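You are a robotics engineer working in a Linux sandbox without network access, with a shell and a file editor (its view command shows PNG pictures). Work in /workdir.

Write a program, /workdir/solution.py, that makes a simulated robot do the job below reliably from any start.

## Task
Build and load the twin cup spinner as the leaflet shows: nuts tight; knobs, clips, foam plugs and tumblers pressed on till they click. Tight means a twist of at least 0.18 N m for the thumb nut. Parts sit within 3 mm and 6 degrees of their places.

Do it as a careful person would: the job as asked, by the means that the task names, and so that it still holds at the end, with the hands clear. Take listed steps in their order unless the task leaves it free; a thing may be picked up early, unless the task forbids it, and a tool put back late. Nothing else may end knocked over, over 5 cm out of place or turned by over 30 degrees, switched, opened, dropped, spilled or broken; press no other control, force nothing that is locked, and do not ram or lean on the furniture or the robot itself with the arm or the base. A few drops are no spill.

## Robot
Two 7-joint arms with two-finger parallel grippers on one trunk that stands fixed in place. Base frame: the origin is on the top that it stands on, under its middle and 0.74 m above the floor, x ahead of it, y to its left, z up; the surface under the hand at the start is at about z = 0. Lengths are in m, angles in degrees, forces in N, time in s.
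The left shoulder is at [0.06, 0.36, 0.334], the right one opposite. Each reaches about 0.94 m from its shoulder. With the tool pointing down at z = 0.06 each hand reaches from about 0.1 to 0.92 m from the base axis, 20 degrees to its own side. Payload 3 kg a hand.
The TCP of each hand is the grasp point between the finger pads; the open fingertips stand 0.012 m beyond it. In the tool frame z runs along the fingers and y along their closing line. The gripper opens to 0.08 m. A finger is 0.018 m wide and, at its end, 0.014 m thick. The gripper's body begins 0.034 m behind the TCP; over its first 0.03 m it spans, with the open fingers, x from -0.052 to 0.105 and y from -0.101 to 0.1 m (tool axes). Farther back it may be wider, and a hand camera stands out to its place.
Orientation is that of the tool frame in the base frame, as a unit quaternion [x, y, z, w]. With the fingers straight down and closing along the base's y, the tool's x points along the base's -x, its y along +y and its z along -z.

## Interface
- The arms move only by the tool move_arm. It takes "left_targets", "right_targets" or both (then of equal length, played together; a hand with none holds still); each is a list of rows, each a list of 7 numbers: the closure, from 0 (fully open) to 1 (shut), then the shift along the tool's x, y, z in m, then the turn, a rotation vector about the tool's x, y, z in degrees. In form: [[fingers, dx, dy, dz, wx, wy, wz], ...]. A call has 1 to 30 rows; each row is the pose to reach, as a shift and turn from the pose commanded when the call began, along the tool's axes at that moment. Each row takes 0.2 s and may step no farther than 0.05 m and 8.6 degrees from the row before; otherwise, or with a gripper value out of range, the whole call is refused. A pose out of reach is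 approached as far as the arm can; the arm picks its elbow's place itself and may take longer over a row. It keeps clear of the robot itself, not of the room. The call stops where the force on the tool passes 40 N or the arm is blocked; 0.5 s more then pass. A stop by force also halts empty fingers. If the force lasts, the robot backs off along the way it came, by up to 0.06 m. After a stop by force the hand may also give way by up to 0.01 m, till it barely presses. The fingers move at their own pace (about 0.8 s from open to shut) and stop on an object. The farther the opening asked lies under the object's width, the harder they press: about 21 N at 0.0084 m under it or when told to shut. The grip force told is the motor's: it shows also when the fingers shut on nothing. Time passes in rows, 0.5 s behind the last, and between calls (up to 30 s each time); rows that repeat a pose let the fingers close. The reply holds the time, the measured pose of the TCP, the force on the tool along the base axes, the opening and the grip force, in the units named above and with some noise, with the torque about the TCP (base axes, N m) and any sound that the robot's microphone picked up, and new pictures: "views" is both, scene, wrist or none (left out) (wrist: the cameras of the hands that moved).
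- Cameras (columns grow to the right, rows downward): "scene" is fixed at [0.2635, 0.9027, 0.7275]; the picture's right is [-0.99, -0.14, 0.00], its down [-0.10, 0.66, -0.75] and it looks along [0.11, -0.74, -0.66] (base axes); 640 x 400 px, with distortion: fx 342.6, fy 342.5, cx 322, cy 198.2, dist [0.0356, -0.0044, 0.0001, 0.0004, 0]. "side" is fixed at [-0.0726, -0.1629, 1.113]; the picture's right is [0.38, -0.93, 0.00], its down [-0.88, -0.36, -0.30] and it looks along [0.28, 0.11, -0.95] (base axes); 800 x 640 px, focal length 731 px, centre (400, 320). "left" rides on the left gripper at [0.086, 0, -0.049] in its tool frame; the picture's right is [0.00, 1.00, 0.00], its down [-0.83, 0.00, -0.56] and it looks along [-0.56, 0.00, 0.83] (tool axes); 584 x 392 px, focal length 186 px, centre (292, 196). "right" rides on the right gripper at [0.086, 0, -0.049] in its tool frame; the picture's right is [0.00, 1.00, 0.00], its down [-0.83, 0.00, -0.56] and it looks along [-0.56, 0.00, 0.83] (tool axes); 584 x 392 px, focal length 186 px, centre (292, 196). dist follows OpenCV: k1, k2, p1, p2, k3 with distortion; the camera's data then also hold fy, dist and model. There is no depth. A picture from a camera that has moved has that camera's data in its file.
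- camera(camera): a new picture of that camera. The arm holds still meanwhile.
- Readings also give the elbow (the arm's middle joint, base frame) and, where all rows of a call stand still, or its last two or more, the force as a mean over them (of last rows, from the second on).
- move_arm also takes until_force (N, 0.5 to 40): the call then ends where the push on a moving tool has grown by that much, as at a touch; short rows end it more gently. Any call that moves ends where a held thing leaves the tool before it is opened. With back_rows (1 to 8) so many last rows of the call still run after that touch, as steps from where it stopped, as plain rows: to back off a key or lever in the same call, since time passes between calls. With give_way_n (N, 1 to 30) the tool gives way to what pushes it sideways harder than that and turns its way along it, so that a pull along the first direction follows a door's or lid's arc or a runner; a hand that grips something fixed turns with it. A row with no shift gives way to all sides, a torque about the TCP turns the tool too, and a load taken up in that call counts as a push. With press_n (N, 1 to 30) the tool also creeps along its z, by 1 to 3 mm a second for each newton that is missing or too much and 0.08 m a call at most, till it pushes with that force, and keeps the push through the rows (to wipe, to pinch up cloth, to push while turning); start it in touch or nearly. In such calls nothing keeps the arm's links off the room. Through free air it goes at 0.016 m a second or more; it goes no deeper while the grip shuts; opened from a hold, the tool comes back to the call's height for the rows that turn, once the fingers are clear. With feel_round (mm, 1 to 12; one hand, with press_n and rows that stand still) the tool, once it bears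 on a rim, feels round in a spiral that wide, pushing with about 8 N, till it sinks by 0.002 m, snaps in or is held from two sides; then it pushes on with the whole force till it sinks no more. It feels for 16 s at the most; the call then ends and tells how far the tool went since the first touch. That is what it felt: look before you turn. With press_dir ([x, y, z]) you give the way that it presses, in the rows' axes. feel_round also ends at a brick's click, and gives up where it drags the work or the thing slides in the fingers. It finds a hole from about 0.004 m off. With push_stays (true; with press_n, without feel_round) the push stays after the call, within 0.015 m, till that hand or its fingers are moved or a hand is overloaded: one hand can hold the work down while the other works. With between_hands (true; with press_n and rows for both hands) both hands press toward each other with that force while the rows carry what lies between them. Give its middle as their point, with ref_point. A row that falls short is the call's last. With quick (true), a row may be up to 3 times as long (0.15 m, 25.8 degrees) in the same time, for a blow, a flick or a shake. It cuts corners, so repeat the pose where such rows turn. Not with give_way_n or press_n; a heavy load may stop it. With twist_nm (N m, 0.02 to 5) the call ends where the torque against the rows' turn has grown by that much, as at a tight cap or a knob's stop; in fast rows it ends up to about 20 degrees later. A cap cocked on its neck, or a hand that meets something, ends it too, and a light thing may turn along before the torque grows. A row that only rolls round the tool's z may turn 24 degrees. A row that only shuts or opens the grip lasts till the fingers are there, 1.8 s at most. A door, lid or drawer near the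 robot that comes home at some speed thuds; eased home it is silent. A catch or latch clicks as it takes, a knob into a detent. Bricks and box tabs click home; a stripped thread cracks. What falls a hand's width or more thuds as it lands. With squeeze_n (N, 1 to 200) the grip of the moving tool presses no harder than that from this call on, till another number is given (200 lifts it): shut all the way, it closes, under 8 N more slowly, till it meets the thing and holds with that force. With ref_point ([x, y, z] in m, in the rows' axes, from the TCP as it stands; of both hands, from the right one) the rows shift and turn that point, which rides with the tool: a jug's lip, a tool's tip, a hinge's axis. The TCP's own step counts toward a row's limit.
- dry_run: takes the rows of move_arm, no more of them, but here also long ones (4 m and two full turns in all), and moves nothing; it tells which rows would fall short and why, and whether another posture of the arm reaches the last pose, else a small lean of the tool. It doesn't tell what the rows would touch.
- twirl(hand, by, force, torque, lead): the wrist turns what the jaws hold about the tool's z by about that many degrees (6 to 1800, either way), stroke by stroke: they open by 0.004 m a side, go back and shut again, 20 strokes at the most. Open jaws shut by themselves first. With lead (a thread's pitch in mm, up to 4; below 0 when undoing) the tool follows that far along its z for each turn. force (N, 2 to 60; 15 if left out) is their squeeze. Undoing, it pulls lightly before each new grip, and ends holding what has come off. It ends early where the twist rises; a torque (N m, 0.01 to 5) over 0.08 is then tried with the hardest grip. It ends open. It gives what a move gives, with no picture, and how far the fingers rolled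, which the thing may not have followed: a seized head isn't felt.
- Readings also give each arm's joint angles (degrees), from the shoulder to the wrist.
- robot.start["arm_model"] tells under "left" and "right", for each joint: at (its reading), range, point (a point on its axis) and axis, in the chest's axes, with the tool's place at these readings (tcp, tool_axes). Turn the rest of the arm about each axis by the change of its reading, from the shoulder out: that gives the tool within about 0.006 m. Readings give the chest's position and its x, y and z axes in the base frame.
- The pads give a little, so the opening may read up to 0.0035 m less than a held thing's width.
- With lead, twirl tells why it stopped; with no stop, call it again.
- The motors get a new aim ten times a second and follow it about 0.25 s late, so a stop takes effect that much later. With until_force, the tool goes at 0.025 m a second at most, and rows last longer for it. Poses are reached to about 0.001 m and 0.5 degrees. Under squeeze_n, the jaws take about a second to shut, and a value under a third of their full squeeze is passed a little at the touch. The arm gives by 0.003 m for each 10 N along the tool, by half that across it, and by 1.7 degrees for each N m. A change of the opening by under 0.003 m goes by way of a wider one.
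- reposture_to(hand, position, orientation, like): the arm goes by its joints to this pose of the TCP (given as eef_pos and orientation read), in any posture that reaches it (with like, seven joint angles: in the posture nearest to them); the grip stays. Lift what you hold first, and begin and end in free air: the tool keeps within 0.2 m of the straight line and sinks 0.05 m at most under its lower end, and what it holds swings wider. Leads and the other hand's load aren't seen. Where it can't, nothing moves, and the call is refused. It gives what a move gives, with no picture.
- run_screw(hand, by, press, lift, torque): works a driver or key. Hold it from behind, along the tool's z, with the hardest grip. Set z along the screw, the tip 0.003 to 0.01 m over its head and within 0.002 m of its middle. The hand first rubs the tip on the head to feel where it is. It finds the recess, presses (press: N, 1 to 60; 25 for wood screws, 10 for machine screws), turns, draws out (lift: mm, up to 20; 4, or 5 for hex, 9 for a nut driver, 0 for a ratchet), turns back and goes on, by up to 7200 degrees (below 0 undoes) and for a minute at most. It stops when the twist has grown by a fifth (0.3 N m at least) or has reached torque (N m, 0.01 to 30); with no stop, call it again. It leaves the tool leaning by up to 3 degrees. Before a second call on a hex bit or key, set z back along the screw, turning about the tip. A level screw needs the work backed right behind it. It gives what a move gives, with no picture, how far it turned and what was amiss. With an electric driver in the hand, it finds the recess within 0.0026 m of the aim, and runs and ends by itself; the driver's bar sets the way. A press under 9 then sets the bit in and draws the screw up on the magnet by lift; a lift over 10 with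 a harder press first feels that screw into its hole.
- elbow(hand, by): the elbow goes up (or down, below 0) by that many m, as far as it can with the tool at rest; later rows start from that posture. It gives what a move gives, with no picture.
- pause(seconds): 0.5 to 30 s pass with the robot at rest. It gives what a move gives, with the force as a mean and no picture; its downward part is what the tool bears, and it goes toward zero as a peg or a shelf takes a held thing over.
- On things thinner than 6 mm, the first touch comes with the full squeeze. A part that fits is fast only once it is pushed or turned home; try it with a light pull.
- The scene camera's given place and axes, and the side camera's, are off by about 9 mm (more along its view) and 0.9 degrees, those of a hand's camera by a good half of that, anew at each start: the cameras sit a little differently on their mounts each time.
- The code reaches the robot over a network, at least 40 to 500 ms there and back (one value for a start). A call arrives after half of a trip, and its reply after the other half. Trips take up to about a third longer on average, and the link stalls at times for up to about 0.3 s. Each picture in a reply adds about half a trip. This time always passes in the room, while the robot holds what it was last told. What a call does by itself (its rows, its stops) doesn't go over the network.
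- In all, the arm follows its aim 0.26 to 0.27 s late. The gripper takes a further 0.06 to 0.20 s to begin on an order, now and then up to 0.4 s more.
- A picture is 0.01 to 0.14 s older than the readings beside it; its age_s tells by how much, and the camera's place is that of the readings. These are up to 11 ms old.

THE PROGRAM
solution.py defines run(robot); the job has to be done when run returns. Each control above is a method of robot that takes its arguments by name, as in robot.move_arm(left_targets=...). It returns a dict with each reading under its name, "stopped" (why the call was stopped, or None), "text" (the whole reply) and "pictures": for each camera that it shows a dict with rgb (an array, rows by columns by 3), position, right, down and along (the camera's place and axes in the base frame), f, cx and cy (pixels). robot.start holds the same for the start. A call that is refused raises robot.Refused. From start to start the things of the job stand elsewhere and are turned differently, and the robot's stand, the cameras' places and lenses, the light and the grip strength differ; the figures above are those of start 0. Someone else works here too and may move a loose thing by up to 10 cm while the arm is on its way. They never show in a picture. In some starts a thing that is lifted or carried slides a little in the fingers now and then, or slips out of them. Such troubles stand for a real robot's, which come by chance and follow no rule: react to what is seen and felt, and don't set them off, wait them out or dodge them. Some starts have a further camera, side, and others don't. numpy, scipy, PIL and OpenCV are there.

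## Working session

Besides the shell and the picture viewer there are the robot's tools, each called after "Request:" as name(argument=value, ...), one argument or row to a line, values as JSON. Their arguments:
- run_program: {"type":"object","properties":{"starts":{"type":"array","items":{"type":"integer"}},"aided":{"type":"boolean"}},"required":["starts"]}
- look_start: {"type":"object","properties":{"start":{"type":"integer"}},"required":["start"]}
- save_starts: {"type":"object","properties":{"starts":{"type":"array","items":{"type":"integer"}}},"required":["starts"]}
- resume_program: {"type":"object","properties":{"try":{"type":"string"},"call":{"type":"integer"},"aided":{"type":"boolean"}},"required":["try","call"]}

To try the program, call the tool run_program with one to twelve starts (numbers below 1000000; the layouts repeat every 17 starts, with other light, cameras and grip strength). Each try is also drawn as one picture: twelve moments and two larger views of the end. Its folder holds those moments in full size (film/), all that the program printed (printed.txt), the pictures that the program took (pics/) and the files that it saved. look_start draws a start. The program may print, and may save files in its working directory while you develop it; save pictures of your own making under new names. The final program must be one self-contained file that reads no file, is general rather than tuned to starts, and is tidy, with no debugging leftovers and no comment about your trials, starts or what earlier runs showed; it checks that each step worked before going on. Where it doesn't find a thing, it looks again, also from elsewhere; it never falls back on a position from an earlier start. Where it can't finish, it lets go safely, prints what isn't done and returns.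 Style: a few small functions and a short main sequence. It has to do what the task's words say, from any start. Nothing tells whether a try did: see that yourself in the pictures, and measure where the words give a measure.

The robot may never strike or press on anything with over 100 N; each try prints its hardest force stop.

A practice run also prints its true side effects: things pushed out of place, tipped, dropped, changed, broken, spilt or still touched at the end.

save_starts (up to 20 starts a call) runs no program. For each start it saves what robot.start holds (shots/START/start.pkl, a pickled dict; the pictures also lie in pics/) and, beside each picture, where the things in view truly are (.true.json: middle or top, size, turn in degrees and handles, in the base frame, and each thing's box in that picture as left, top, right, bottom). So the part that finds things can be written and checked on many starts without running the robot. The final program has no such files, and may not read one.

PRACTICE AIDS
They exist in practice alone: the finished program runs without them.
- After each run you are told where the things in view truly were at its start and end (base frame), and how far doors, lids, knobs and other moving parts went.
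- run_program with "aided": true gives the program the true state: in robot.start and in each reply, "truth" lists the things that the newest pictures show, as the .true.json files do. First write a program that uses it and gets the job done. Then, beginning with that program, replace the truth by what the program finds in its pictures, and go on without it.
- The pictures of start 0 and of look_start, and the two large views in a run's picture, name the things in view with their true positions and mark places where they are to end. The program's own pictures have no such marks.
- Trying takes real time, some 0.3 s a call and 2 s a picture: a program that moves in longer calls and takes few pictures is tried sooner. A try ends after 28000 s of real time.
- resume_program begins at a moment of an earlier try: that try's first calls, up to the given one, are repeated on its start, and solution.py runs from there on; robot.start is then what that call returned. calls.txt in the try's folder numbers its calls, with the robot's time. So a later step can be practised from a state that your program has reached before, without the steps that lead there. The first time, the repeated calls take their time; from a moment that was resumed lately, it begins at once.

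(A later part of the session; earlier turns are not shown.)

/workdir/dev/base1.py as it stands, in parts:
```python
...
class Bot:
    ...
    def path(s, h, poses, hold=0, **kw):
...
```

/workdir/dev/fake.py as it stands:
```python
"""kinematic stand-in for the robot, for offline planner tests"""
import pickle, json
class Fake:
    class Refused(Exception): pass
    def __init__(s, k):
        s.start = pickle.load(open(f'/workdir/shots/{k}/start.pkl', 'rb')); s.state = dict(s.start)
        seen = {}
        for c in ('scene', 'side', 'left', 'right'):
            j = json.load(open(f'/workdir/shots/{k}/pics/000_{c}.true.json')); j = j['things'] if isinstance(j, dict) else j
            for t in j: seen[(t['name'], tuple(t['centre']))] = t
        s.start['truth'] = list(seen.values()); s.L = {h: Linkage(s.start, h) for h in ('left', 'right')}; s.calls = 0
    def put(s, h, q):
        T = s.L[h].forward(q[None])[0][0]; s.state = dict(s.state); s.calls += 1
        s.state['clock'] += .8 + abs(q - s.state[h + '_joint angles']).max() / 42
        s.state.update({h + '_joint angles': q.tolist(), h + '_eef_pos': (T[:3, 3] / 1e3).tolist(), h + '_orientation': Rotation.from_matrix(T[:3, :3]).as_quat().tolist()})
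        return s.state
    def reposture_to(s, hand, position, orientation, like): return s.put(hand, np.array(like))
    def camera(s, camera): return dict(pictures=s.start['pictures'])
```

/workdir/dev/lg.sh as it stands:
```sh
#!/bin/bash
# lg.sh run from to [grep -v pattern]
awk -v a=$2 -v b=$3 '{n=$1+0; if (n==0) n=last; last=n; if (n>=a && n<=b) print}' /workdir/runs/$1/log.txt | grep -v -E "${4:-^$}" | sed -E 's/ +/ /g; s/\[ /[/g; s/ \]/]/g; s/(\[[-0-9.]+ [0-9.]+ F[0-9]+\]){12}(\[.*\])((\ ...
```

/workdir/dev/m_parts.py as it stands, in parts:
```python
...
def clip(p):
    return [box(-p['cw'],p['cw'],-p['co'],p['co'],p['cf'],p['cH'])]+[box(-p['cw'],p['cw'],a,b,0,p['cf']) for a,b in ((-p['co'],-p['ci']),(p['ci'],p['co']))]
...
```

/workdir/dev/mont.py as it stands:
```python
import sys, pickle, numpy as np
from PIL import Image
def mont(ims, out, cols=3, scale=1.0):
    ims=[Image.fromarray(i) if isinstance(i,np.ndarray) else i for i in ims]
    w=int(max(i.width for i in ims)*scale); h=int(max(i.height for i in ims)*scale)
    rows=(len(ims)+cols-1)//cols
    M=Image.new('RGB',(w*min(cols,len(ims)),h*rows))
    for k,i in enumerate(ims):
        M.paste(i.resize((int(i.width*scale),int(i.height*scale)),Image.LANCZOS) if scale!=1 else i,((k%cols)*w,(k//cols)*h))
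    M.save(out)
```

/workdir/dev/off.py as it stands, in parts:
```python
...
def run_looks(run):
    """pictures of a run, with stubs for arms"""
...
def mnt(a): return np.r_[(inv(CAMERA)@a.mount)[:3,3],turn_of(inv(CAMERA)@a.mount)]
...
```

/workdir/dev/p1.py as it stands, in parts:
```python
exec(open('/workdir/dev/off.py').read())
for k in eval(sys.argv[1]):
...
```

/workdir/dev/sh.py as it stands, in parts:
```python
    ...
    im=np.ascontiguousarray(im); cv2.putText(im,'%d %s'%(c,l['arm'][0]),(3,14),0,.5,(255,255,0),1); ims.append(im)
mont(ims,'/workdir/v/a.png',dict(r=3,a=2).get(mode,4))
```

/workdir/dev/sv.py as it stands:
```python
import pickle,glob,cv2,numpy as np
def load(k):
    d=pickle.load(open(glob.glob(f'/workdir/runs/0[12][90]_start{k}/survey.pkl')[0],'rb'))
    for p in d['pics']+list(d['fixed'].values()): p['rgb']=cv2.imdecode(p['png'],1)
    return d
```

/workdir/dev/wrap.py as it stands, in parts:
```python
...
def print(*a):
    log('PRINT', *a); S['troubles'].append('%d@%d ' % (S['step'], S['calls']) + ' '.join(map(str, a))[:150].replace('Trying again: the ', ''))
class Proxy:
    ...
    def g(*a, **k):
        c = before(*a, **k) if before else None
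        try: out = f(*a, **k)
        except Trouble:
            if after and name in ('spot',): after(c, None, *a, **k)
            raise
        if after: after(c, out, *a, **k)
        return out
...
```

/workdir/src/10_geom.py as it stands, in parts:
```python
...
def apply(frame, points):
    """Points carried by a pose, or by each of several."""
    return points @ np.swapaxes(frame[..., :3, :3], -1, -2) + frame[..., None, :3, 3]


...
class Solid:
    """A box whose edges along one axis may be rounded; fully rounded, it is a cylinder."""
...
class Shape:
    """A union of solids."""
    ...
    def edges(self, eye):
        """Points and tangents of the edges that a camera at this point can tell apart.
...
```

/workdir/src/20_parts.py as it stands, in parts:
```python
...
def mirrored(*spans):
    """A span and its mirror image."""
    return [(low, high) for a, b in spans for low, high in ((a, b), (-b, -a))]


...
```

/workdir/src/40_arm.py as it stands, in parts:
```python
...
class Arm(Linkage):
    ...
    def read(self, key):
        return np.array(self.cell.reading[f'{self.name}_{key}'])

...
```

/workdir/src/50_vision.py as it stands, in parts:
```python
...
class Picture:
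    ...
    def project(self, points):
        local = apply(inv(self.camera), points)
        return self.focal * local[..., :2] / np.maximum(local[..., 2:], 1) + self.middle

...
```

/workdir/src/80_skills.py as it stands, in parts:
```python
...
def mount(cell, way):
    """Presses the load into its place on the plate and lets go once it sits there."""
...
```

Request:
run_program(
  starts=[21,27,26,33],
  aided=true,
)

```text
start 21: the program ran to its end; ended at 1710 s after 604 calls; force stops 1, the hardest at 40 N; side effects: none; picture: runs/029_start21/film.png
truly, at the start (base frame, m): spinner base plate middle [0.349, -0.422, 0.01], turned -98.0 degrees; support bridge middle [0.313, 0.004, 0.021], turned -95.0 degrees; spinner motor middle [0.203, -0.139, 0.048], turned -93.0 degrees; bearing saddle middle [0.567, -0.048, 0.015], turned -99.0 degrees; drip tray middle [0.161, -0.728, 0.008], turned -55.0 degrees; pink collar arm middle [0.441, -0.754, 0.027], turned -176.0 degrees; spinner motor middle [0.302, -0.119, 0.048], turned -102.0 degrees; bearing saddle middle [0.575, 0.001, 0.015], turned -102.0 degrees; drip tray middle [0.285, -0.732, 0.008], turned -99.0 degrees; green collar arm middle [0.499, -0.75, 0.027], turned 4.0 degrees; speed knob middle [0.394, -0.153, 0.009], turned -109.0 degrees; keeper clip middle [0.559, -0.167, 0.027], turned -99.0 degrees; pink foam plug middle [0.155, -0.861, 0.064], turned -77.0 degrees; black skinny tumbler middle [0.193, -0.955, 0.065], turned -108.0 degrees; speed knob middle [0.439, -0.19, 0.009], turned -68.0 degrees; keeper clip middle [0.491, -0.147, 0.027], turned -88.0 degrees
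truly, at the end (base frame, m): spinner base plate middle [0.343, -0.419, 0.01], turned -99.0 degrees; support bridge middle [0.346, -0.404, 0.028], turned -99.0 degrees; spinner motor middle [0.303, -0.287, 0.055], turned -98.0 degrees; bearing saddle middle [0.567, -0.048, 0.015], turned -99.0 degrees; drip tray middle [0.161, -0.728, 0.008], turned -55.0 degrees; pink collar arm middle [0.441, -0.754, 0.027], turned -176.0 degrees; spinner motor middle [0.421, -0.306, 0.055], turned -99.0 degrees; bearing saddle middle [0.575, 0.001, 0.015], turned -102.0 degrees; drip tray middle [0.285, -0.732, 0.008], turned -99.0 degrees; green collar arm middle [0.499, -0.75, 0.027], turned 4.0 degrees; speed knob middle [0.419, -0.32, 0.102], turned -164.0 degrees; keeper clip middle [0.559, -0.167, 0.027], turned -99.0 degrees; pink foam plug middle [0.155, -0.861, 0.064], turned -77.0 degrees; black skinny tumbler middle [0.193, -0.955, 0.065], turned -108.0 degrees; speed knob middle [0.301, -0.301, 0.102], turned -93.0 degrees; keeper clip middle [0.491, -0.147, 0.027], turned -88.0 degrees
ll, *steps[0])
  File "solution.py", line 1740, in g
    try: out = f(*a, **k)
               ~^^^^^^^^^
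  File "solution.py", line 1662, in persist
    return action(cell, *arguments)
  File "solution.py", line 1680, in install
    first, way, final = plan_pick(cell, name, goal, entry)
                        ~~~~~~~~~^^^^^^^^^^^^^^^^^^^^^^^^^
  File "solution.py", line 1620, in plan_pick
    holds = usable_grasps(loose[0])
                          ~~~~~^^^
IndexError: list index out of range

step 8 cpu 121 MB 325 | 0@12 Looking from elsewhere: no free way for the left arm | 2@99 right hand met something | 2@130 motor did not go home | 2@143 motor did not go home | 5@422 nut does not get tight | 5@428 left hand met something | 6@497 right arm stopped: stopped in row 3 (right hand): the force on the tool passed its limit at 40 N (the readings are from after the st | 6@498 right arm fell short | 7@542 knob is not where it was | 8@602 left arm fell short

start 27: the program ran to its end; ended at 1249 s after 461 calls; force stops 0; side effects: none; picture: runs/029_start27/film.png
truly, at the start (base frame, m): spinner base plate middle [0.325, -0.402, 0.01], turned -95.0 degrees; support bridge middle [0.262, 0.001, 0.021], turned -90.0 degrees; spinner motor middle [0.163, -0.105, 0.048], turned -115.0 degrees; bearing saddle middle [0.432, -0.043, 0.015], turned -86.0 degrees; drip tray middle [0.132, -0.653, 0.008], turned -89.0 degrees; pink collar arm middle [0.453, -0.755, 0.027], turned -168.0 degrees; spinner motor middle [0.297, -0.113, 0.048], turned -78.0 degrees; bearing saddle middle [0.574, 0.019, 0.015], turned -54.0 degrees; drip tray middle [0.27, -0.707, 0.008], turned -60.0 degrees; green collar arm middle [0.51, -0.743, 0.027], turned 12.0 degrees; speed knob middle [0.376, -0.12, 0.009], turned -86.0 degrees; keeper clip middle [0.502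, -0.172, 0.027], turned -97.0 degrees; pink foam plug middle [0.189, -0.884, 0.064], turned -105.0 degrees; black skinny tumbler middle [0.336, -0.943, 0.065], turned -84.0 degrees; speed knob middle [0.423, -0.134, 0.009], turned -127.0 degrees; keeper clip middle [0.558, -0.114, 0.027], turned -112.0 degrees
truly, at the end (base frame, m): spinner base plate middle [0.325, -0.4, 0.01], turned -95.0 degrees; support bridge middle [0.325, -0.385, 0.028], turned -95.0 degrees; spinner motor middle [0.276, -0.271, 0.055], turned -95.0 degrees; bearing saddle middle [0.432, -0.043, 0.015], turned -86.0 degrees; drip tray middle [0.132, -0.653, 0.008], turned -89.0 degrees; pink collar arm middle [0.453, -0.755, 0.027], turned -168.0 degrees; spinner motor middle [0.396, -0.282, 0.055], turned -95.0 degrees; bearing saddle middle [0.574, 0.019, 0.015], turned -54.0 degrees; drip tray middle [0.27, -0.707, 0.008], turned -60.0 degrees; green collar arm middle [0.51, -0.743, 0.027], turned 12.0 degrees; speed knob middle [0.275, -0.285, 0.102], turned -122.0 degrees; keeper clip middle [0.517, -0.176, 0.027], turned -95.0 degrees; pink foam plug middle [0.189, -0.884, 0.064], turned -105.0 degrees; black skinny tumbler middle [0.336, -0.943, 0.065], turned -84.0 degrees; speed knob middle [0.394, -0.296, 0.102], turned -118.0 degrees; keeper clip middle [0.558, -0.114, 0.027], turned -112.0 degrees
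ll, *steps[0])
  File "solution.py", line 1740, in g
    try: out = f(*a, **k)
               ~^^^^^^^^^
  File "solution.py", line 1662, in persist
    return action(cell, *arguments)
  File "solution.py", line 1680, in install
    first, way, final = plan_pick(cell, name, goal, entry)
                        ~~~~~~~~~^^^^^^^^^^^^^^^^^^^^^^^^^
  File "solution.py", line 1620, in plan_pick
    holds = usable_grasps(loose[0])
                          ~~~~~^^^
IndexError: list index out of range

step 8 cpu 94 MB 372 | 2@133 left arm stopped: stopped in row 9 (left hand): it sank and bears again, or is held from two sides; the commanded pose is now the me | 2@138 slid motor [-0.8  0.  -0.2] 3.7 was 0.47 | 8@459 left arm fell short

start 26: the program ran to its end; ended at 1226 s after 442 calls; force stops 0; side effects: none; picture: runs/029_start26/film.png
truly, at the start (base frame, m): spinner base plate middle [0.358, -0.41, 0.01], turned -85.0 degrees; support bridge middle [0.297, 0.003, 0.021], turned -97.0 degrees; spinner motor middle [0.163, -0.105, 0.048], turned -79.0 degrees; bearing saddle middle [0.423, -0.035, 0.015], turned -56.0 degrees; drip tray middle [0.141, -0.643, 0.008], turned -56.0 degrees; pink collar arm middle [0.456, -0.755, 0.027], turned 173.0 degrees; spinner motor middle [0.29, -0.11, 0.048], turned -98.0 degrees; bearing saddle middle [0.517, 0.044, 0.015], turned -79.0 degrees; drip tray middle [0.289, -0.711, 0.008], turned -58.0 degrees; green collar arm middle [0.514, -0.762, 0.027], turned -7.0 degrees; speed knob middle [0.392, -0.158, 0.009], turned -67.0 degrees; keeper clip middle [0.489, -0.177, 0.027], turned -81.0 degrees; pink foam plug middle [0.273, -0.853, 0.064], turned -96.0 degrees; black skinny tumbler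 middle [0.185, -0.885, 0.065], turned -100.0 degrees; speed knob middle [0.472, -0.087, 0.009], turned -111.0 degrees; keeper clip middle [0.526, -0.084, 0.027], turned -80.0 degrees
truly, at the end (base frame, m): spinner base plate middle [0.358, -0.41, 0.01], turned -86.0 degrees; support bridge middle [0.356, -0.395, 0.028], turned -86.0 degrees; spinner motor middle [0.29, -0.291, 0.055], turned -86.0 degrees; bearing saddle middle [0.423, -0.035, 0.015], turned -56.0 degrees; drip tray middle [0.141, -0.643, 0.008], turned -56.0 degrees; pink collar arm middle [0.456, -0.755, 0.027], turned 173.0 degrees; spinner motor middle [0.409, -0.283, 0.055], turned -86.0 degrees; bearing saddle middle [0.517, 0.044, 0.015], turned -79.0 degrees; drip tray middle [0.289, -0.711, 0.008], turned -58.0 degrees; green collar arm middle [0.514, -0.762, 0.027], turned -7.0 degrees; speed knob middle [0.41, -0.297, 0.102], turned -125.0 degrees; keeper clip middle [0.496, -0.177, 0.027], turned -79.0 degrees; pink foam plug middle [0.273, -0.853, 0.064], turned -96.0 degrees; black skinny tumbler middle [0.185, -0.885, 0.065], turned -100.0 degrees; speed knob middle [0.291, -0.305, 0.102], turned -167.0 degrees; keeper clip middle [0.526, -0.084, 0.027], turned -80.0 degrees
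ll, *steps[0])
  File "solution.py", line 1740, in g
    try: out = f(*a, **k)
               ~^^^^^^^^^
  File "solution.py", line 1662, in persist
    return action(cell, *arguments)
  File "solution.py", line 1680, in install
    first, way, final = plan_pick(cell, name, goal, entry)
                        ~~~~~~~~~^^^^^^^^^^^^^^^^^^^^^^^^^
  File "solution.py", line 1620, in plan_pick
    holds = usable_grasps(loose[0])
                          ~~~~~^^^
IndexError: list index out of range

step 8 cpu 90 MB 324 | 8@440 left arm fell short

start 33: the program ran to its end; ended at 1562 s after 604 calls; force stops 1, the hardest at 40 N; side effects: none; picture: runs/029_start33/film.png
truly, at the start (base frame, m): spinner base plate middle [0.363, -0.219, 0.01], turned -83.0 degrees; support bridge middle [0.212, 0.203, 0.021], turned -98.0 degrees; spinner motor middle [0.215, 0.089, 0.048], turned -68.0 degrees; bearing saddle middle [0.511, 0.17, 0.015], turned -100.0 degrees; drip tray middle [0.206, -0.525, 0.008], turned -80.0 degrees; pink collar arm middle [0.454, -0.54, 0.027], turned 168.0 degrees; spinner motor middle [0.349, 0.095, 0.048], turned -81.0 degrees; bearing saddle middle [0.549, 0.231, 0.015], turned -70.0 degrees; drip tray middle [0.313, -0.514, 0.008], turned -77.0 degrees; green collar arm middle [0.511, -0.553, 0.027], turned -12.0 degrees; speed knob middle [0.42, 0.035, 0.009], turned -96.0 degrees; keeper clip middle [0.478, 0.033, 0.027], turned -83.0 degrees; pink foam plug middle [0.233, -0.676, 0.064], turned -111.0 degrees; black skinny tumbler middle [0.341, -0.731, 0.065], turned -122.0 degrees; speed knob middle [0.535, 0.026, 0.009], turned -118.0 degrees; keeper clip middle [0.47, 0.12, 0.027], turned -100.0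 degrees
truly, at the end (base frame, m): spinner base plate middle [0.362, -0.219, 0.01], turned -83.0 degrees; support bridge middle [0.361, -0.204, 0.028], turned -83.0 degrees; spinner motor middle [0.287, -0.102, 0.055], turned -83.0 degrees; bearing saddle middle [0.301, -0.211, 0.056], turned 96.0 degrees; drip tray middle [0.21, -0.54, 0.008], turned 0.0 degrees; pink collar arm middle [0.454, -0.54, 0.027], turned 168.0 degrees; spinner motor middle [0.406, -0.088, 0.055], turned -83.0 degrees; bearing saddle middle [0.42, -0.196, 0.056], turned -83.0 degrees; drip tray middle [0.434, -0.31, 0.015], turned -83.0 degrees; green collar arm middle [0.511, -0.553, 0.027], turned -12.0 degrees; speed knob middle [0.408, -0.102, 0.102], turned -133.0 degrees; keeper clip middle [0.478, 0.034, 0.027], turned -84.0 degrees; pink foam plug middle [0.233, -0.676, 0.064], turned -111.0 degrees; black skinny tumbler middle [0.341, -0.731, 0.065], turned -122.0 degrees; speed knob middle [0.289, -0.116, 0.102], turned -171.0 degrees; keeper clip middle [0.47, 0.12, 0.027], turned -100.0 degrees
step 12 cpu 110 MB 329 | 6@286 slid nut [-0.8  0.   4.6] 0.0 was 0.15 | 6@362 right arm stopped: stopped in row 14 (right hand): the force on the tool passed its limit at 40 N (the readings are from after the s | 12@584 right arm fell short | 12@586 right arm fell short | 12@588 right arm fell short | 12@590 right arm fell short | 12@592 right arm fell short | 12@594 Stopped: the right arm fell short. Not done: tray, green arm, pink arm, clip, clip, green plug, pink plug, white tumbler, black tumbler
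```

```bash
cd /workdir && W=200 dev/lg.sh 029_start26 395 445 '<|walls|plate \['; echo; W=220 dev/lg.sh 029_start33 265 600 '<|walls|plate \[|hold|spot'
```

```text
396 1154 spot knob [-0.1 0.1 0.0/-0.0] like 0.96 fit [-0.3 0.2 -0.3/-0.1] true[-0.2 0.7 0.0]
400 1159 taken gap 20.4 grip 45.1 F [-0.6 0.8 0.] slid [0.7 0. -0.4]
400 1159 mount knob right cost 16 tilt 15 gap 28 width 21 at [0. 0. 22.]
402 1160 hold 20 0.74 gap 20.4 true[-0.1 0.6 -0.3]
404 1163 hold 20 0.72 gap 20.4 true[-0.6 -0.1 0.4]
406 1165 hold 20 0.55 gap 20.4 true[-0.5 -0.1 0.3]
408 1166 ~ move_arm heard: snap None
409 1172 push 4 left 0.4 side [-0. 0.3 0.] F [0.2 -2.7 7.2] T [3. 8. 2.] CLICK
410 1173 push 12 left 0.4 side [-0. 0.2 0.] F [-0.1 -4.9 12.6] T [-2. 8. 3.] 
415 1178 confirm knob [1.3 0.2] 0.68 true[-0.8 -0.1 0.0]
415 1178 mounted
415 1178 == step 8 install knob cpu 86
415 1178 take knob left cost 7 tilt 15 gap 37 width 21 at [0. 0. 22.]
423 1196 spot knob [-0.1 0.0 0.0/0.0] like 0.92 fit [-0.2 0.1 -0.1/0.1] true[0.0 0.0 0.0]
425 1202 spot knob [0.3 0.2 0.0/-0.0] like 0.81 fit [0.6 0.5 -0.1/-0.1] true[-0.3 -0.2 0.0]
429 1207 taken gap 20.6 grip 44.9 F [0.9 -0.3 0.6] slid [-0.3 0. 0.]
429 1207 mount knob left cost 21 tilt 15 gap 28 width 21 at [0. 0. 22.]
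431 1209 hold 17 0.70 gap 20.6 true[-0.1 0.2 0.1]
433 1211 hold 17 0.71 gap 20.6 true[-0.5 0.4 0.6]
435 1214 hold 17 0.59 gap 20.6 true[0.4 -0.2 -0.2]
436 1214 ~ move_arm heard: snap None
437 1219 push 4 left 0.3 side [-0.6 0.4 0.] F [2.1 -0.5 3.5] T [-9. 1. 0.] CLICK
438 1221 push 12 left 0.3 side [-0.6 0.4 0.] F [-1.6 -1.2 9.7] T [-13. 4. 1.] 
440 1224 PRINT Trying again: the left arm fell short
442 1226 Traceback (most recent call last):
 File "solution.py", line 1817, in run
 try: final_run(proxy)
 ~~~~~~~~~^^^^^^^
 File "solution.py", line 1704, in run
 part = persist(cell, install, *steps[0])
 File "solution.py", line 1740, in g
 try: out = f(*a, **k)
 ~^^^^^^^^^
 File "solution.py", line 1662, in persist
 return action(cell, *arguments)
 File "solution.py", line 1680, in install
 first, way, final = plan_pick(cell, name, goal, entry)
 ~~~~~~~~~^^^^^^^^^^^^^^^^^^^^^^^^^
 File "solution.py", line 1620, in plan_pick
 holds = usable_grasps(loose[0])
 ~~~~~^^^
IndexError: list index out of range


275 757 take nut right cost -3 tilt 0 gap 41 width 25 at [0. 0. 21.5]
284 770 taken gap 24.4 grip 20.5 F [0.8 -0.3 0.3] slid [-0. 0. -0.1]
284 770 mount nut right cost 37 tilt 0 gap 32 width 25 at [0. 0. 21.5]
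286 773 PRINT slid nut [-0.8 0. 4.6] 0.0 was 0.15
300 792 push 4 left -0.7 side [0.3 -0.2 0.] F [3. -0.6 6.5] T [-6. -0. -1.] 
301 793 push 4 left -0.7 side [0.3 -0.2 0.] F [2.1 0.2 4.9] T [-2. 0. -2.] 
306 798 confirm nut [0.2 0.] 0.66 
306 798 mounted
306 798 == step 6 tighten cpu 65
306 798 strokes nut right cost 69 tilt 18 gap 32 width 25 at [0. 0. 21.5] sweep 45
[0.00 25.1 F2][-0.01 25.5 F7][-0.01 25.5 F10][0.02 24.4 F15][-0.05 24.3 F10][-0.02 24.4 F14]362 1037 ~ move_arm stopped in row 14 (right hand): the force on the tool passed its limit at 40 N (the readings are from after 
362 1041 PRINT Trying again: the right arm stopped: stopped in row 14 (right hand): the force on the tool passed its limit at 40 N (the readings are from after the stop); the commanded pose is now the measured one
364 1044 strokes nut left cost 53 tilt -18 gap 32 width 25 at [0. 0. 21.5] sweep 45
[0.24 25.0 F2]420 1269 == step 7 install knob cpu 81
420 1269 take knob right cost 0 tilt 0 gap 37 width 21 at [0. 0. 22.]
433 1295 taken gap 20.2 grip 20.3 F [-0.2 -0.2 -0.6] slid [-0.3 0. 0.7]
433 1295 mount knob right cost 9 tilt 0 gap 28 width 21 at [0. 0. 22.]
442 1305 ~ move_arm heard: snap None
443 1310 push 4 left 0.6 side [0. 0.2 0.] F [0.6 -1.8 4.7] T [-5. 1. 0.] CLICK
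444 1312 push 12 left 0.6 side [0. 0.2 0.] F [3.3 -3.9 11.2] T [-5. -7. 2.] 
449 1316 confirm knob [1.4 0.6] 0.87 true[0.4 0.1 0.0]
449 1316 mounted
449 1316 == step 8 install knob cpu 89
449 1316 take knob left cost 27 tilt 0 gap 37 width 21 at [0. 0. 22.]
461 1339 taken gap 20.7 grip 20.0 F [-0.2 0.6 0.] slid [-0.2 0. -0.5]
461 1339 mount knob left cost 12 tilt 0 gap 28 width 21 at [0. 0. 22.]
469 1346 ~ move_arm heard: snap None
470 1352 push 4 left -0.0 side [0.5 -0.2 0.] F [-4.4 0.5 2.8] T [10. 5. -5.] CLICK
471 1353 push 12 left -0.2 side [0.5 -0.1 0.] F [-5.8 -1.6 12.8] T [-1. 6. -1.] 
476 1358 confirm knob [2. 0.1] 0.73 true[0.1 1.1 0.0]
476 1358 mounted
476 1358 == step 9 install saddle cpu 93
476 1358 take saddle right cost -8 tilt 0 gap 52 width 36 at [0. 0. 21.]
489 1382 taken gap 36.0 grip 19.5 F [0.2 0.2 -0.7] slid [0.4 0. -0.8]
489 1382 mount saddle right cost 7 tilt 0 gap 43 width 36 at [0. 0. 21.]
499 1400 push 4 left 0.1 side [0.4 -0.1 0.] F [-0.6 2.6 3.9] T [-6. -0. 3.] 
500 1402 push 8 left 0.0 side [0.4 -0.1 0.] F [-0.8 1.2 7.2] T [-7. 4. 3.] 
505 1406 confirm saddle [0.6 0.3] 0.71 true[0.4 0.5 0.0]
505 1406 mounted
505 1406 == step 10 install saddle cpu 98
505 1406 take saddle left cost -7 tilt 0 gap 52 width 36 at [0. 0. 21.]
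517 1426 taken gap 35.5 grip 20.3 F [0.5 -0.7 -0.2] slid [0.2 0. 0.]
517 1426 mount saddle left cost 9 tilt 0 gap 43 width 36 at [0. 0. 21.]
527 1443 push 4 left -0.0 side [0.4 -0.3 0.] F [1.3 2.1 3.1] T [-0. -1. 2.] 
528 1444 push 8 left -0.0 side [0.3 -0.3 0.] F [-2.1 1.5 8.8] T [-1. 6. -2.] 
533 1449 confirm saddle [0.8 1.] 0.69 true[0.6 -0.0 0.0]
533 1449 mounted
533 1449 == step 11 install tray cpu 101
533 1449 take tray right cost 43 tilt 15 gap 70 width 54 at [0. 0. 20.5]
544 1472 taken gap 53.5 grip 20.1 F [0.1 -0.2 -0.4] slid [-0. 0. -0.2]
544 1472 mount tray right cost 21 tilt 15 gap 61 width 54 at [0. 0. 20.5]
552 1486 push 4 left 0.1 side [0.2 -0.5 0.] F [-0.3 -0.4 2.6] T [11. -4. 0.] 
553 1488 push 6 left -0.0 side [0.3 -0.5 0.] F [1. 1. 4.1] T [12. -8. 0.] 
558 1494 confirm tray [0.8 0.9] 0.89 true[0.3 0.2 0.0]
558 1494 mounted
558 1494 == step 12 install tray cpu 105
558 1494 take tray right cost 58 tilt 30 gap 70 width 54 at [-25. 0. 20.5]
568 1515 taken gap 53.3 grip 20.0 F [-1.4 0.4 -0.5] slid [-0.6 0. 0.6]
568 1515 set_down tray right cost 85 tilt 30 gap 61 width 54 at [-25. 0. 20.5] [210. -540. 0.]
577 1532 push 4 left -0.4 side [-0.2 -0.2 0.] F [0.3 -1. 3.6] T [13. 8. -1.] 
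580 1537 take tray right cost 80 tilt 45 gap 70 width 54 at [-25. 0. 20.5]
584 1545 PRINT Trying again: the right arm fell short
584 1545 take tray right cost 146 tilt 45 gap 70 width 54 at [-25. 0. 20.5]
586 1547 PRINT Trying again: the right arm fell short
586 1547 take tray right cost 216 tilt 45 gap 70 width 54 at [-25. 0. 20.5]
588 1550 PRINT Trying again: the right arm fell short
588 1550 take tray right cost 286 tilt 45 gap 70 width 54 at [-25. 0. 20.5]
590 1552 PRINT Trying again: the right arm fell short
590 1552 take tray right cost 356 tilt 45 gap 70 width 54 at [-25. 0. 20.5]
592 1554 PRINT Trying again: the right arm fell short
592 1554 take tray right cost 426 tilt 45 gap 70 width 54 at [-25. 0. 20.5]
594 1556 PRINT Stopped: the right arm fell short. Not done: tray, green arm, pink arm, clip, clip, green plug, pink plug, white tumbler, black tumbler
```

```bash
cd /workdir && W=200 dev/lg.sh 029_start21 88 175 '<|walls' | head -70; echo; W=200 dev/lg.sh 029_start27 100 150 '<|walls'
```

```text
90 165 spot motor [0.4 0.2 0.0/0.0] like 0.71 fit [0.8 0.3 -0.4/0.1] true[-0.2 -0.2 0.0]
92 168 spot motor [0.4 0.1 0.0/-0.1] like 0.78 fit [0.8 0.2 -0.3/-0.2] true[-0.6 -0.3 0.0]
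96 173 taken gap 47.9 grip 29.9 F [0.1 -0.6 -2.5] slid [-0.6 0. -0.3]
96 173 mount motor right cost 41 tilt 45 gap 55 width 48 at [14. 0. 76.]
98 174 hold 63 0.64 gap 47.9 true[0.4 -0.7 -0.8]
98 174 plate [-0.1 0.0 0.0/0.0] fit [-0.1 0.0 0.1/0.0] found 0.87 true[-0.6 0.9 0.0]
99 174 ~ move_arm stopped in row 4 (right hand): the held thing left the tool; the commanded pose is now the measured one
99 179 PRINT Trying again: the right hand met something
100 180 seek motor [308.5 -291.6 98.8]
108 188 found [308.1 -290.3 48.] [-0. -0. -99.3] true[-0.1 0.3 7.0]
108 188 take motor left cost 0 tilt -15 gap 64 width 48 at [14. 0. 70.]
115 206 spot motor [-0.6 -0.1 0.0/0.2] like 0.58 fit [-1.3 -0.2 0.4/0.5] true[0.5 0.4 7.0]
117 211 spot motor [0.0 0.2 0.0/-0.2] like 0.5 fit [0.0 0.4 2.4/-0.3] true[0.5 0.2 7.0]
121 216 taken gap 47.8 grip 29.9 F [-0.1 0.6 -3.] slid [-0.2 0. -0.5]
121 216 mount motor left cost 8 tilt -15 gap 55 width 48 at [14. 0. 70.]
123 217 hold 117 0.65 gap 47.8 true[-0.7 -0.4 6.5]
123 217 plate [0.1 0.2 0.0/-0.0] fit [0.2 0.4 0.3/-0.0] found 0.75 true[-0.7 0.7 0.0]
125 222 hold 117 0.65 gap 47.8 true[-0.5 -0.0 6.6]
125 222 plate [0.1 -0.1 0.0/0.0] fit [0.1 -0.3 0.7/0.0] found 0.67 true[-0.7 0.8 0.0]
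127 224 hold 117 0.69 gap 47.8 true[0.2 -0.0 6.8]
127 224 plate [0.0 -0.2 0.0/0.0] fit [0.1 -0.4 0.4/0.1] found 0.67 true[-0.8 1.0 0.0]
130 230 push 4 left -6.9 side [-0.3 0.3 0.] F [0.5 -3.2 2.7] T [-5. 9. 2.] 
130 230 PRINT Trying again: the motor did not go home
133 234 mount motor left cost 76 tilt -15 gap 55 width 48 at [13.9 0. 69.5]
135 234 hold 117 0.64 gap 47.7 true[-0.1 -0.2 7.2]
135 234 plate [0.1 0.1 0.0/0.0] fit [0.1 0.2 -0.2/0.0] found 0.74 true[-0.8 0.9 0.0]
137 239 hold 117 0.65 gap 47.7 true[-0.5 0.6 6.7]
137 239 plate [-0.1 0.0 0.0/-0.0] fit [-0.2 0.0 0.8/-0.0] found 0.68 true[-0.7 0.9 0.0]
139 241 hold 117 0.69 gap 47.7 true[-0.2 0.1 7.3]
139 241 plate [-0.1 0.0 0.0/0.0] fit [-0.3 0.0 0.6/0.0] found 0.64 true[-0.6 0.9 0.0]
143 248 push 4 left -6.8 side [-0.9 0.1 0.] F [-2.3 -0.7 2.4] T [2. 1. 0.] 
143 248 PRINT Trying again: the motor did not go home
146 251 set_down motor left cost 16 tilt -15 gap 55 width 48 at [13.9 0. 69.5] [240. -120. 0.]
149 256 hold 117 0.71 gap 47.7 true[-0.3 -0.0 7.2]
149 256 plate [-0.1 -0.4 0.0/-0.0] fit [-0.3 -0.9 -0.3/-0.0] found 0.75 true[-0.5 1.4 0.0]
151 261 hold 117 0.69 gap 47.7 true[-0.2 0.3 6.6]
151 261 plate [-0.3 -0.0 0.0/0.0] fit [-0.6 -0.1 0.5/0.1] found 0.76 true[-0.2 1.4 0.0]
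153 263 hold 117 0.67 gap 47.7 true[-0.2 -0.2 7.4]
153 263 plate [0.0 -0.1 0.0/0.0] fit [0.1 -0.1 0.5/0.1] found 0.77 true[-0.2 1.5 0.0]
154 266 push 4 left -6.9 side [-0.9 0.9 0.] F [-0. 0.8 0.] T [10. -8. -4.] 
157 270 take motor left cost -1 tilt 0 gap 64 width 48 at [14. 0. 70.]
161 278 spot motor [-0.5 -0.2 0.0/0.2] like 0.64 fit [-1.0 -0.5 0.1/0.3] true[-0.5 -0.8 0.0]
163 284 spot motor [-0.8 -0.1 0.0/0.0] like 0.79 fit [-1.6 -0.2 -0.0/0.1] true[0.3 -0.7 0.0]
167 289 taken gap 48.0 grip 30.2 F [0.1 -0.8 -3.1] slid [0.7 0. 2.2]
167 289 mount motor left cost 18 tilt 0 gap 55 width 48 at [14. 0. 70.]
170 293 hold 69 0.77 gap 48.0 true[-0.4 -0.4 0.7]
170 293 plate [0.1 -0.0 0.0/-0.0] fit [0.1 -0.0 -0.5/-0.1] found 0.74 true[-0.3 1.5 0.0]
172 298 hold 69 0.66 gap 48.0 true[0.0 -0.6 -0.3]
172 298 plate [0.1 0.2 0.0/-0.1] fit [0.3 0.4 -0.0/-0.2] found 0.73 true[-0.4 1.3 0.0]
174 300 hold 69 0.69 gap 48.0 true[0.5 0.0 0.1]
174 300 plate [-0.1 0.0 0.0/-0.0] fit [-0.1 0.0 -0.2/-0.1] found 0.71 true[-0.3 1.3 0.0]

100 171 plate [-0.0 0.0 0.0/-0.0] fit [-0.0 0.1 0.4/-0.0] found 0.80 true[-0.1 -0.2 0.0]
100 171 confirm motor [1.2 0.8] 0.63 true[0.7 0.3 0.0]
100 171 mounted
100 171 == step 2 install motor cpu 36
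100 171 take motor left cost 0 tilt -15 gap 64 width 48 at [14. 0. 70.]
107 184 spot motor [-0.2 -0.3 0.0/0.0] like 0.78 fit [-0.4 -0.6 -0.5/0.0] true[-0.4 -0.0 -0.0]
109 187 spot motor [-0.0 -0.0 0.0/-0.1] like 0.66 fit [-0.0 -0.1 0.1/-0.1] true[-0.4 0.0 -0.0]
113 193 taken gap 47.8 grip 44.7 F [-1.2 0.7 -2.3] slid [-0.1 0. -0.7]
113 193 mount motor left cost 8 tilt -15 gap 55 width 48 at [14. 0. 70.]
115 195 hold 80 0.67 gap 47.8 true[0.2 -0.1 0.1]
115 195 plate [0.2 0.3 0.0/-0.1] fit [0.4 0.6 -0.5/-0.2] found 0.69 true[-0.3 -0.5 0.0]
117 199 hold 80 0.69 gap 47.8 true[0.1 -0.5 0.3]
117 199 plate [0.4 -0.1 0.0/-0.0] fit [0.9 -0.3 0.2/-0.1] found 0.59 true[-0.7 -0.3 0.0]
119 201 hold 80 0.70 gap 47.8 true[-0.0 -0.0 -0.1]
119 201 plate [0.2 -0.1 0.0/-0.0] fit [0.4 -0.2 0.3/-0.0] found 0.58 true[-0.9 -0.2 0.0]
131 218 push 4 left 12.4 side [0.1 -0.7 0.] F [-0.2 -0. 1.2] T [-1. 12. -3.] 
132 220 push 8 left 11.9 side [-0.4 -0.7 0.] F [0.1 0.2 5.3] T [-2. 49. 1.] 
133 220 ~ move_arm stopped in row 9 (left hand): it sank and bears again, or is held from two sides; the commanded pose is now th
133 226 PRINT Trying again: the left arm stopped: stopped in row 9 (left hand): it sank and bears again, or is held from two sides; the commanded pose is now the measured one
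136 229 mount motor left cost 76 tilt -15 gap 55 width 48 at [14.1 0. 69.3]
138 230 hold 80 0.71 gap 47.8 true[-0.1 -0.1 0.0]
138 230 PRINT slid motor [-0.8 0. -0.2] 3.7 was 0.47
138 230 plate [-0.1 0.2 0.0/0.0] fit [-0.3 0.4 -0.6/0.1] found 0.70 true[-0.8 -0.4 0.0]
140 235 hold 80 0.71 gap 47.8 true[-0.5 0.5 -0.8]
140 235 plate [0.3 -0.0 0.0/0.0] fit [0.6 -0.1 0.6/0.0] found 0.58 true[-1.1 -0.4 0.0]
142 237 hold 80 0.75 gap 47.8 true[0.3 0.3 -0.8]
142 237 plate [-0.2 0.1 0.0/-0.0] fit [-0.4 0.1 0.6/-0.1] found 0.61 true[-0.9 -0.4 0.0]
150 249 push 4 left 0.8 side [-0.2 0.5 0.] F [0.7 -0.3 2.4] T [10. 32. -1.] 
```

```bash
cd /workdir && cat > /tmp/f1.py <<'EOF'
exec(open('/workdir/dev/off.py').read())
ims=[]
for run in ('029_start21','029_start27','029_start33'):
    P,arms,L=run_looks(run); c=[c for c in L if L[c]['gap']>79][7]; p=P[c]
    sh=Shape(*(Solid(9,y,(-8,12)) for y in mirrored((40,54))),step=8.); pts,_=sh.edges(p.arm.mount[:3,3]); uv=p.project(apply(p.tool,pts))
    for x0 in (150,334):
        im=cv2.resize((255*(p.rgb/255.)**.7).astype('u1')[175:285,x0:x0+100],None,fx=5,fy=5,interpolation=cv2.INTER_CUBIC)
        for q in ((uv-(x0,175)+.5)*5-.5).round().astype(int): cv2.circle(im,tuple(map(int,q)),1,(0,255,255),-1)
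        ims.append(im)
    print(mnt(p.arm),L[c]['gap'])
mont(ims[0::2]+ims[1::2],'/workdir/v/a.png',3)
EOF
OMP_NUM_THREADS=1 python /tmp/f1.py
```

```text
[-4.62  0.82  1.91 -0.22 -0.54  0.45] 79.8
[ 2.6  -3.75  3.9   0.16 -0.34 -0.16] 80.10000000000001
[ 2.19 -2.94 -3.8  -0.1  -0.2  -0.01] 79.9
```

View /workdir/v/a.png

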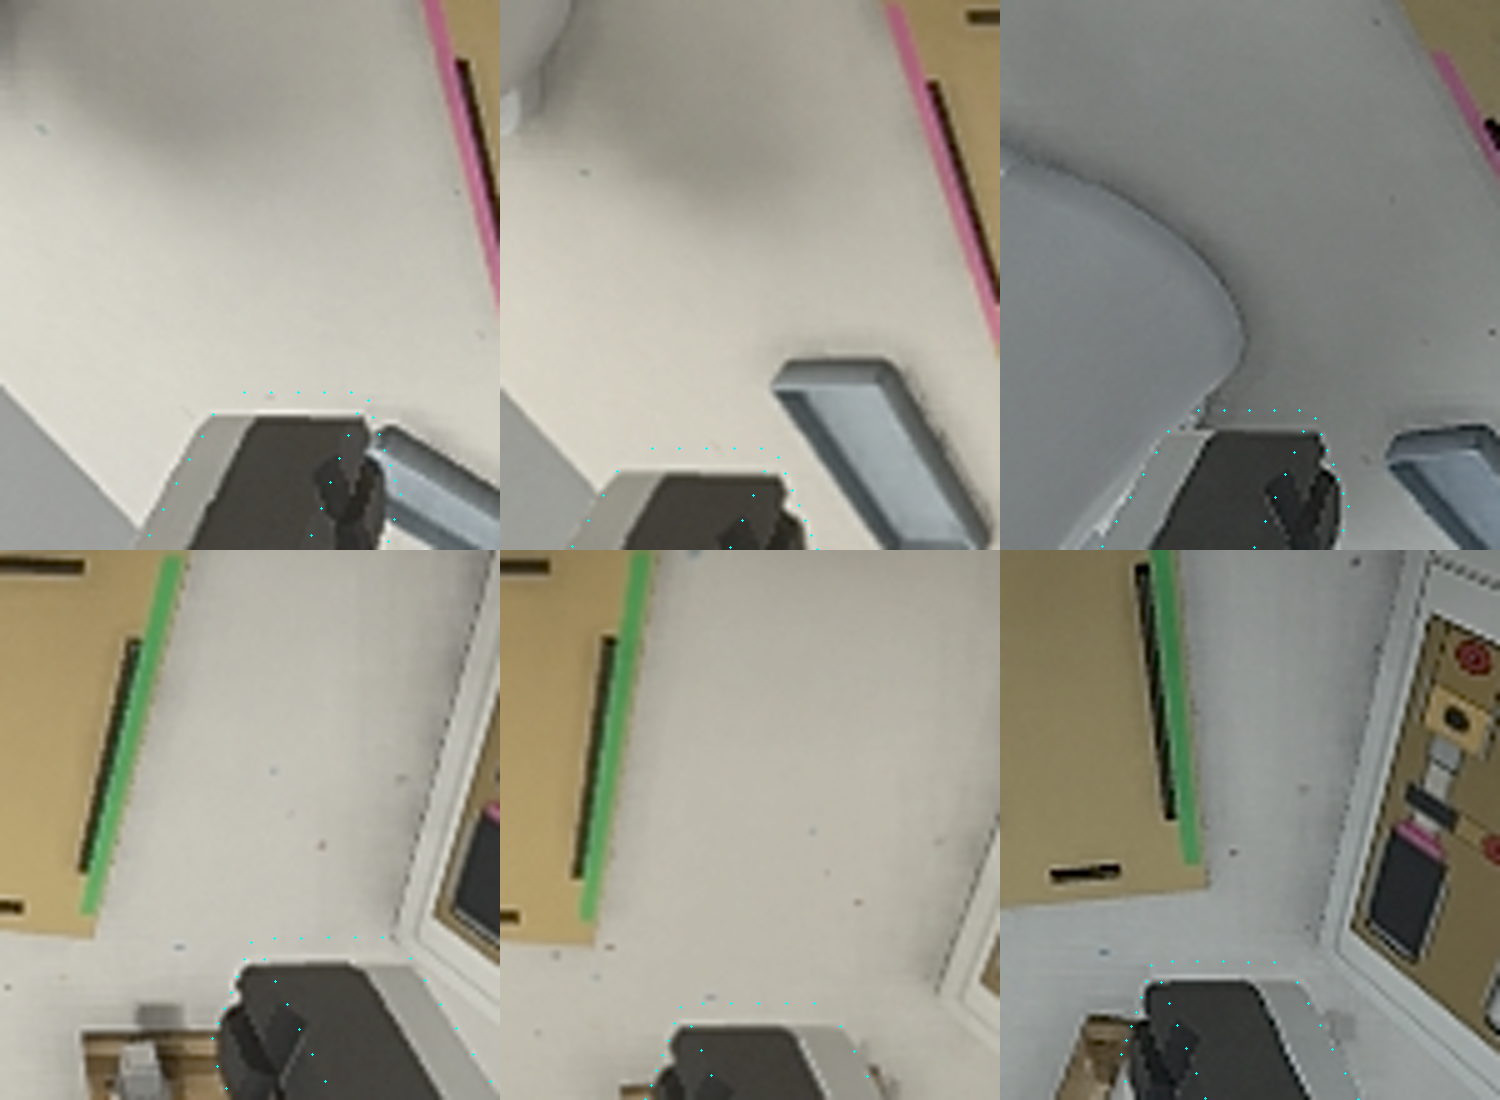

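```bash
cd /workdir && cat > /tmp/f2.py <<'EOF'
exec(open('/workdir/dev/off.py').read())
ims=[]; R=[]
ys=np.arange(30,75,.1); zs=np.arange(-25,16,.1); g=np.stack(np.meshgrid([9.],ys,zs,indexing='ij'),-1)[0].transpose(1,0,2)
for run in sorted(os.path.basename(r) for r in glob.glob('/workdir/runs/02[59]_*')):
    P,arms,L=run_looks(run)
    for h in ('left','right'):
        cs=[c for c in L if L[c]['gap']>79 and L[c]['arm']==h][:6]; out=[]
        for s in (1,-1):
            im=np.median([cv2.remap(P[c].tones,P[c].project(apply(P[c].tool,(g*(1,s,1)).reshape(-1,3))).reshape(*g.shape[:2],2).astype('f4'),None,cv2.INTER_CUBIC) for c in cs],0).mean(2)
            R.append(im/np.median(im[-20:]))
            def edge(prof,xs,a,b):
                d=abs(np.gradient(cv2.GaussianBlur(prof[None],(0,0),3)[0])); m=(xs>a)&(xs<b); return xs[m][d[m].argmax()]
            out+=[edge(im[:,(ys>44)&(ys<49)].mean(1),zs,7,13),edge(im[(zs>0)&(zs<7)].mean(0),ys,48,53)]
        print(run,h,'tip z',np.round([out[0],out[2]],1),'cheek y',np.round([out[1],out[3]],1))
m=np.mean(R,0); cv2.imwrite('/workdir/v/a.png',np.hstack([(x*230).clip(0,255).astype('u1') for x in (m,R[0],R[5])]))
EOF
OMP_NUM_THREADS=1 python /tmp/f2.py
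```

```text
025_start18 left tip z [9.3 9.3] cheek y [49.8 49.2]
025_start18 right tip z [9.4 9.2] cheek y [49.4 49.4]
025_start20 left tip z [9.3 9.3] cheek y [50.1 48.9]
025_start20 right tip z [8.5 8.4] cheek y [49.8 48.7]
025_start21 left tip z [8.9 9.1] cheek y [48.8 49.7]
025_start21 right tip z [9.5 9.7] cheek y [49.4 50. ]
025_start27 left tip z [8.5 8.3] cheek y [49.8 48.7]
025_start27 right tip z [9.5 9.4] cheek y [49.5 49.4]
029_start21 left tip z [8.7 8.9] cheek y [48.7 50.1]
029_start21 right tip z [9.  9.3] cheek y [49. 50.]
029_start26 left tip z [8.1 8.2] cheek y [48.6 49.2]
029_start26 right tip z [7.9 8.2] cheek y [48.7 49.6]
029_start27 left tip z [8.3 8.1] cheek y [49.1 49.1]
029_start27 right tip z [9.5 9.3] cheek y [49.3 49.5]
029_start33 left tip z [8.9 8.8] cheek y [49.4 49. ]
029_start33 right tip z [9.7 9.6] cheek y [49.6 49.6]
```

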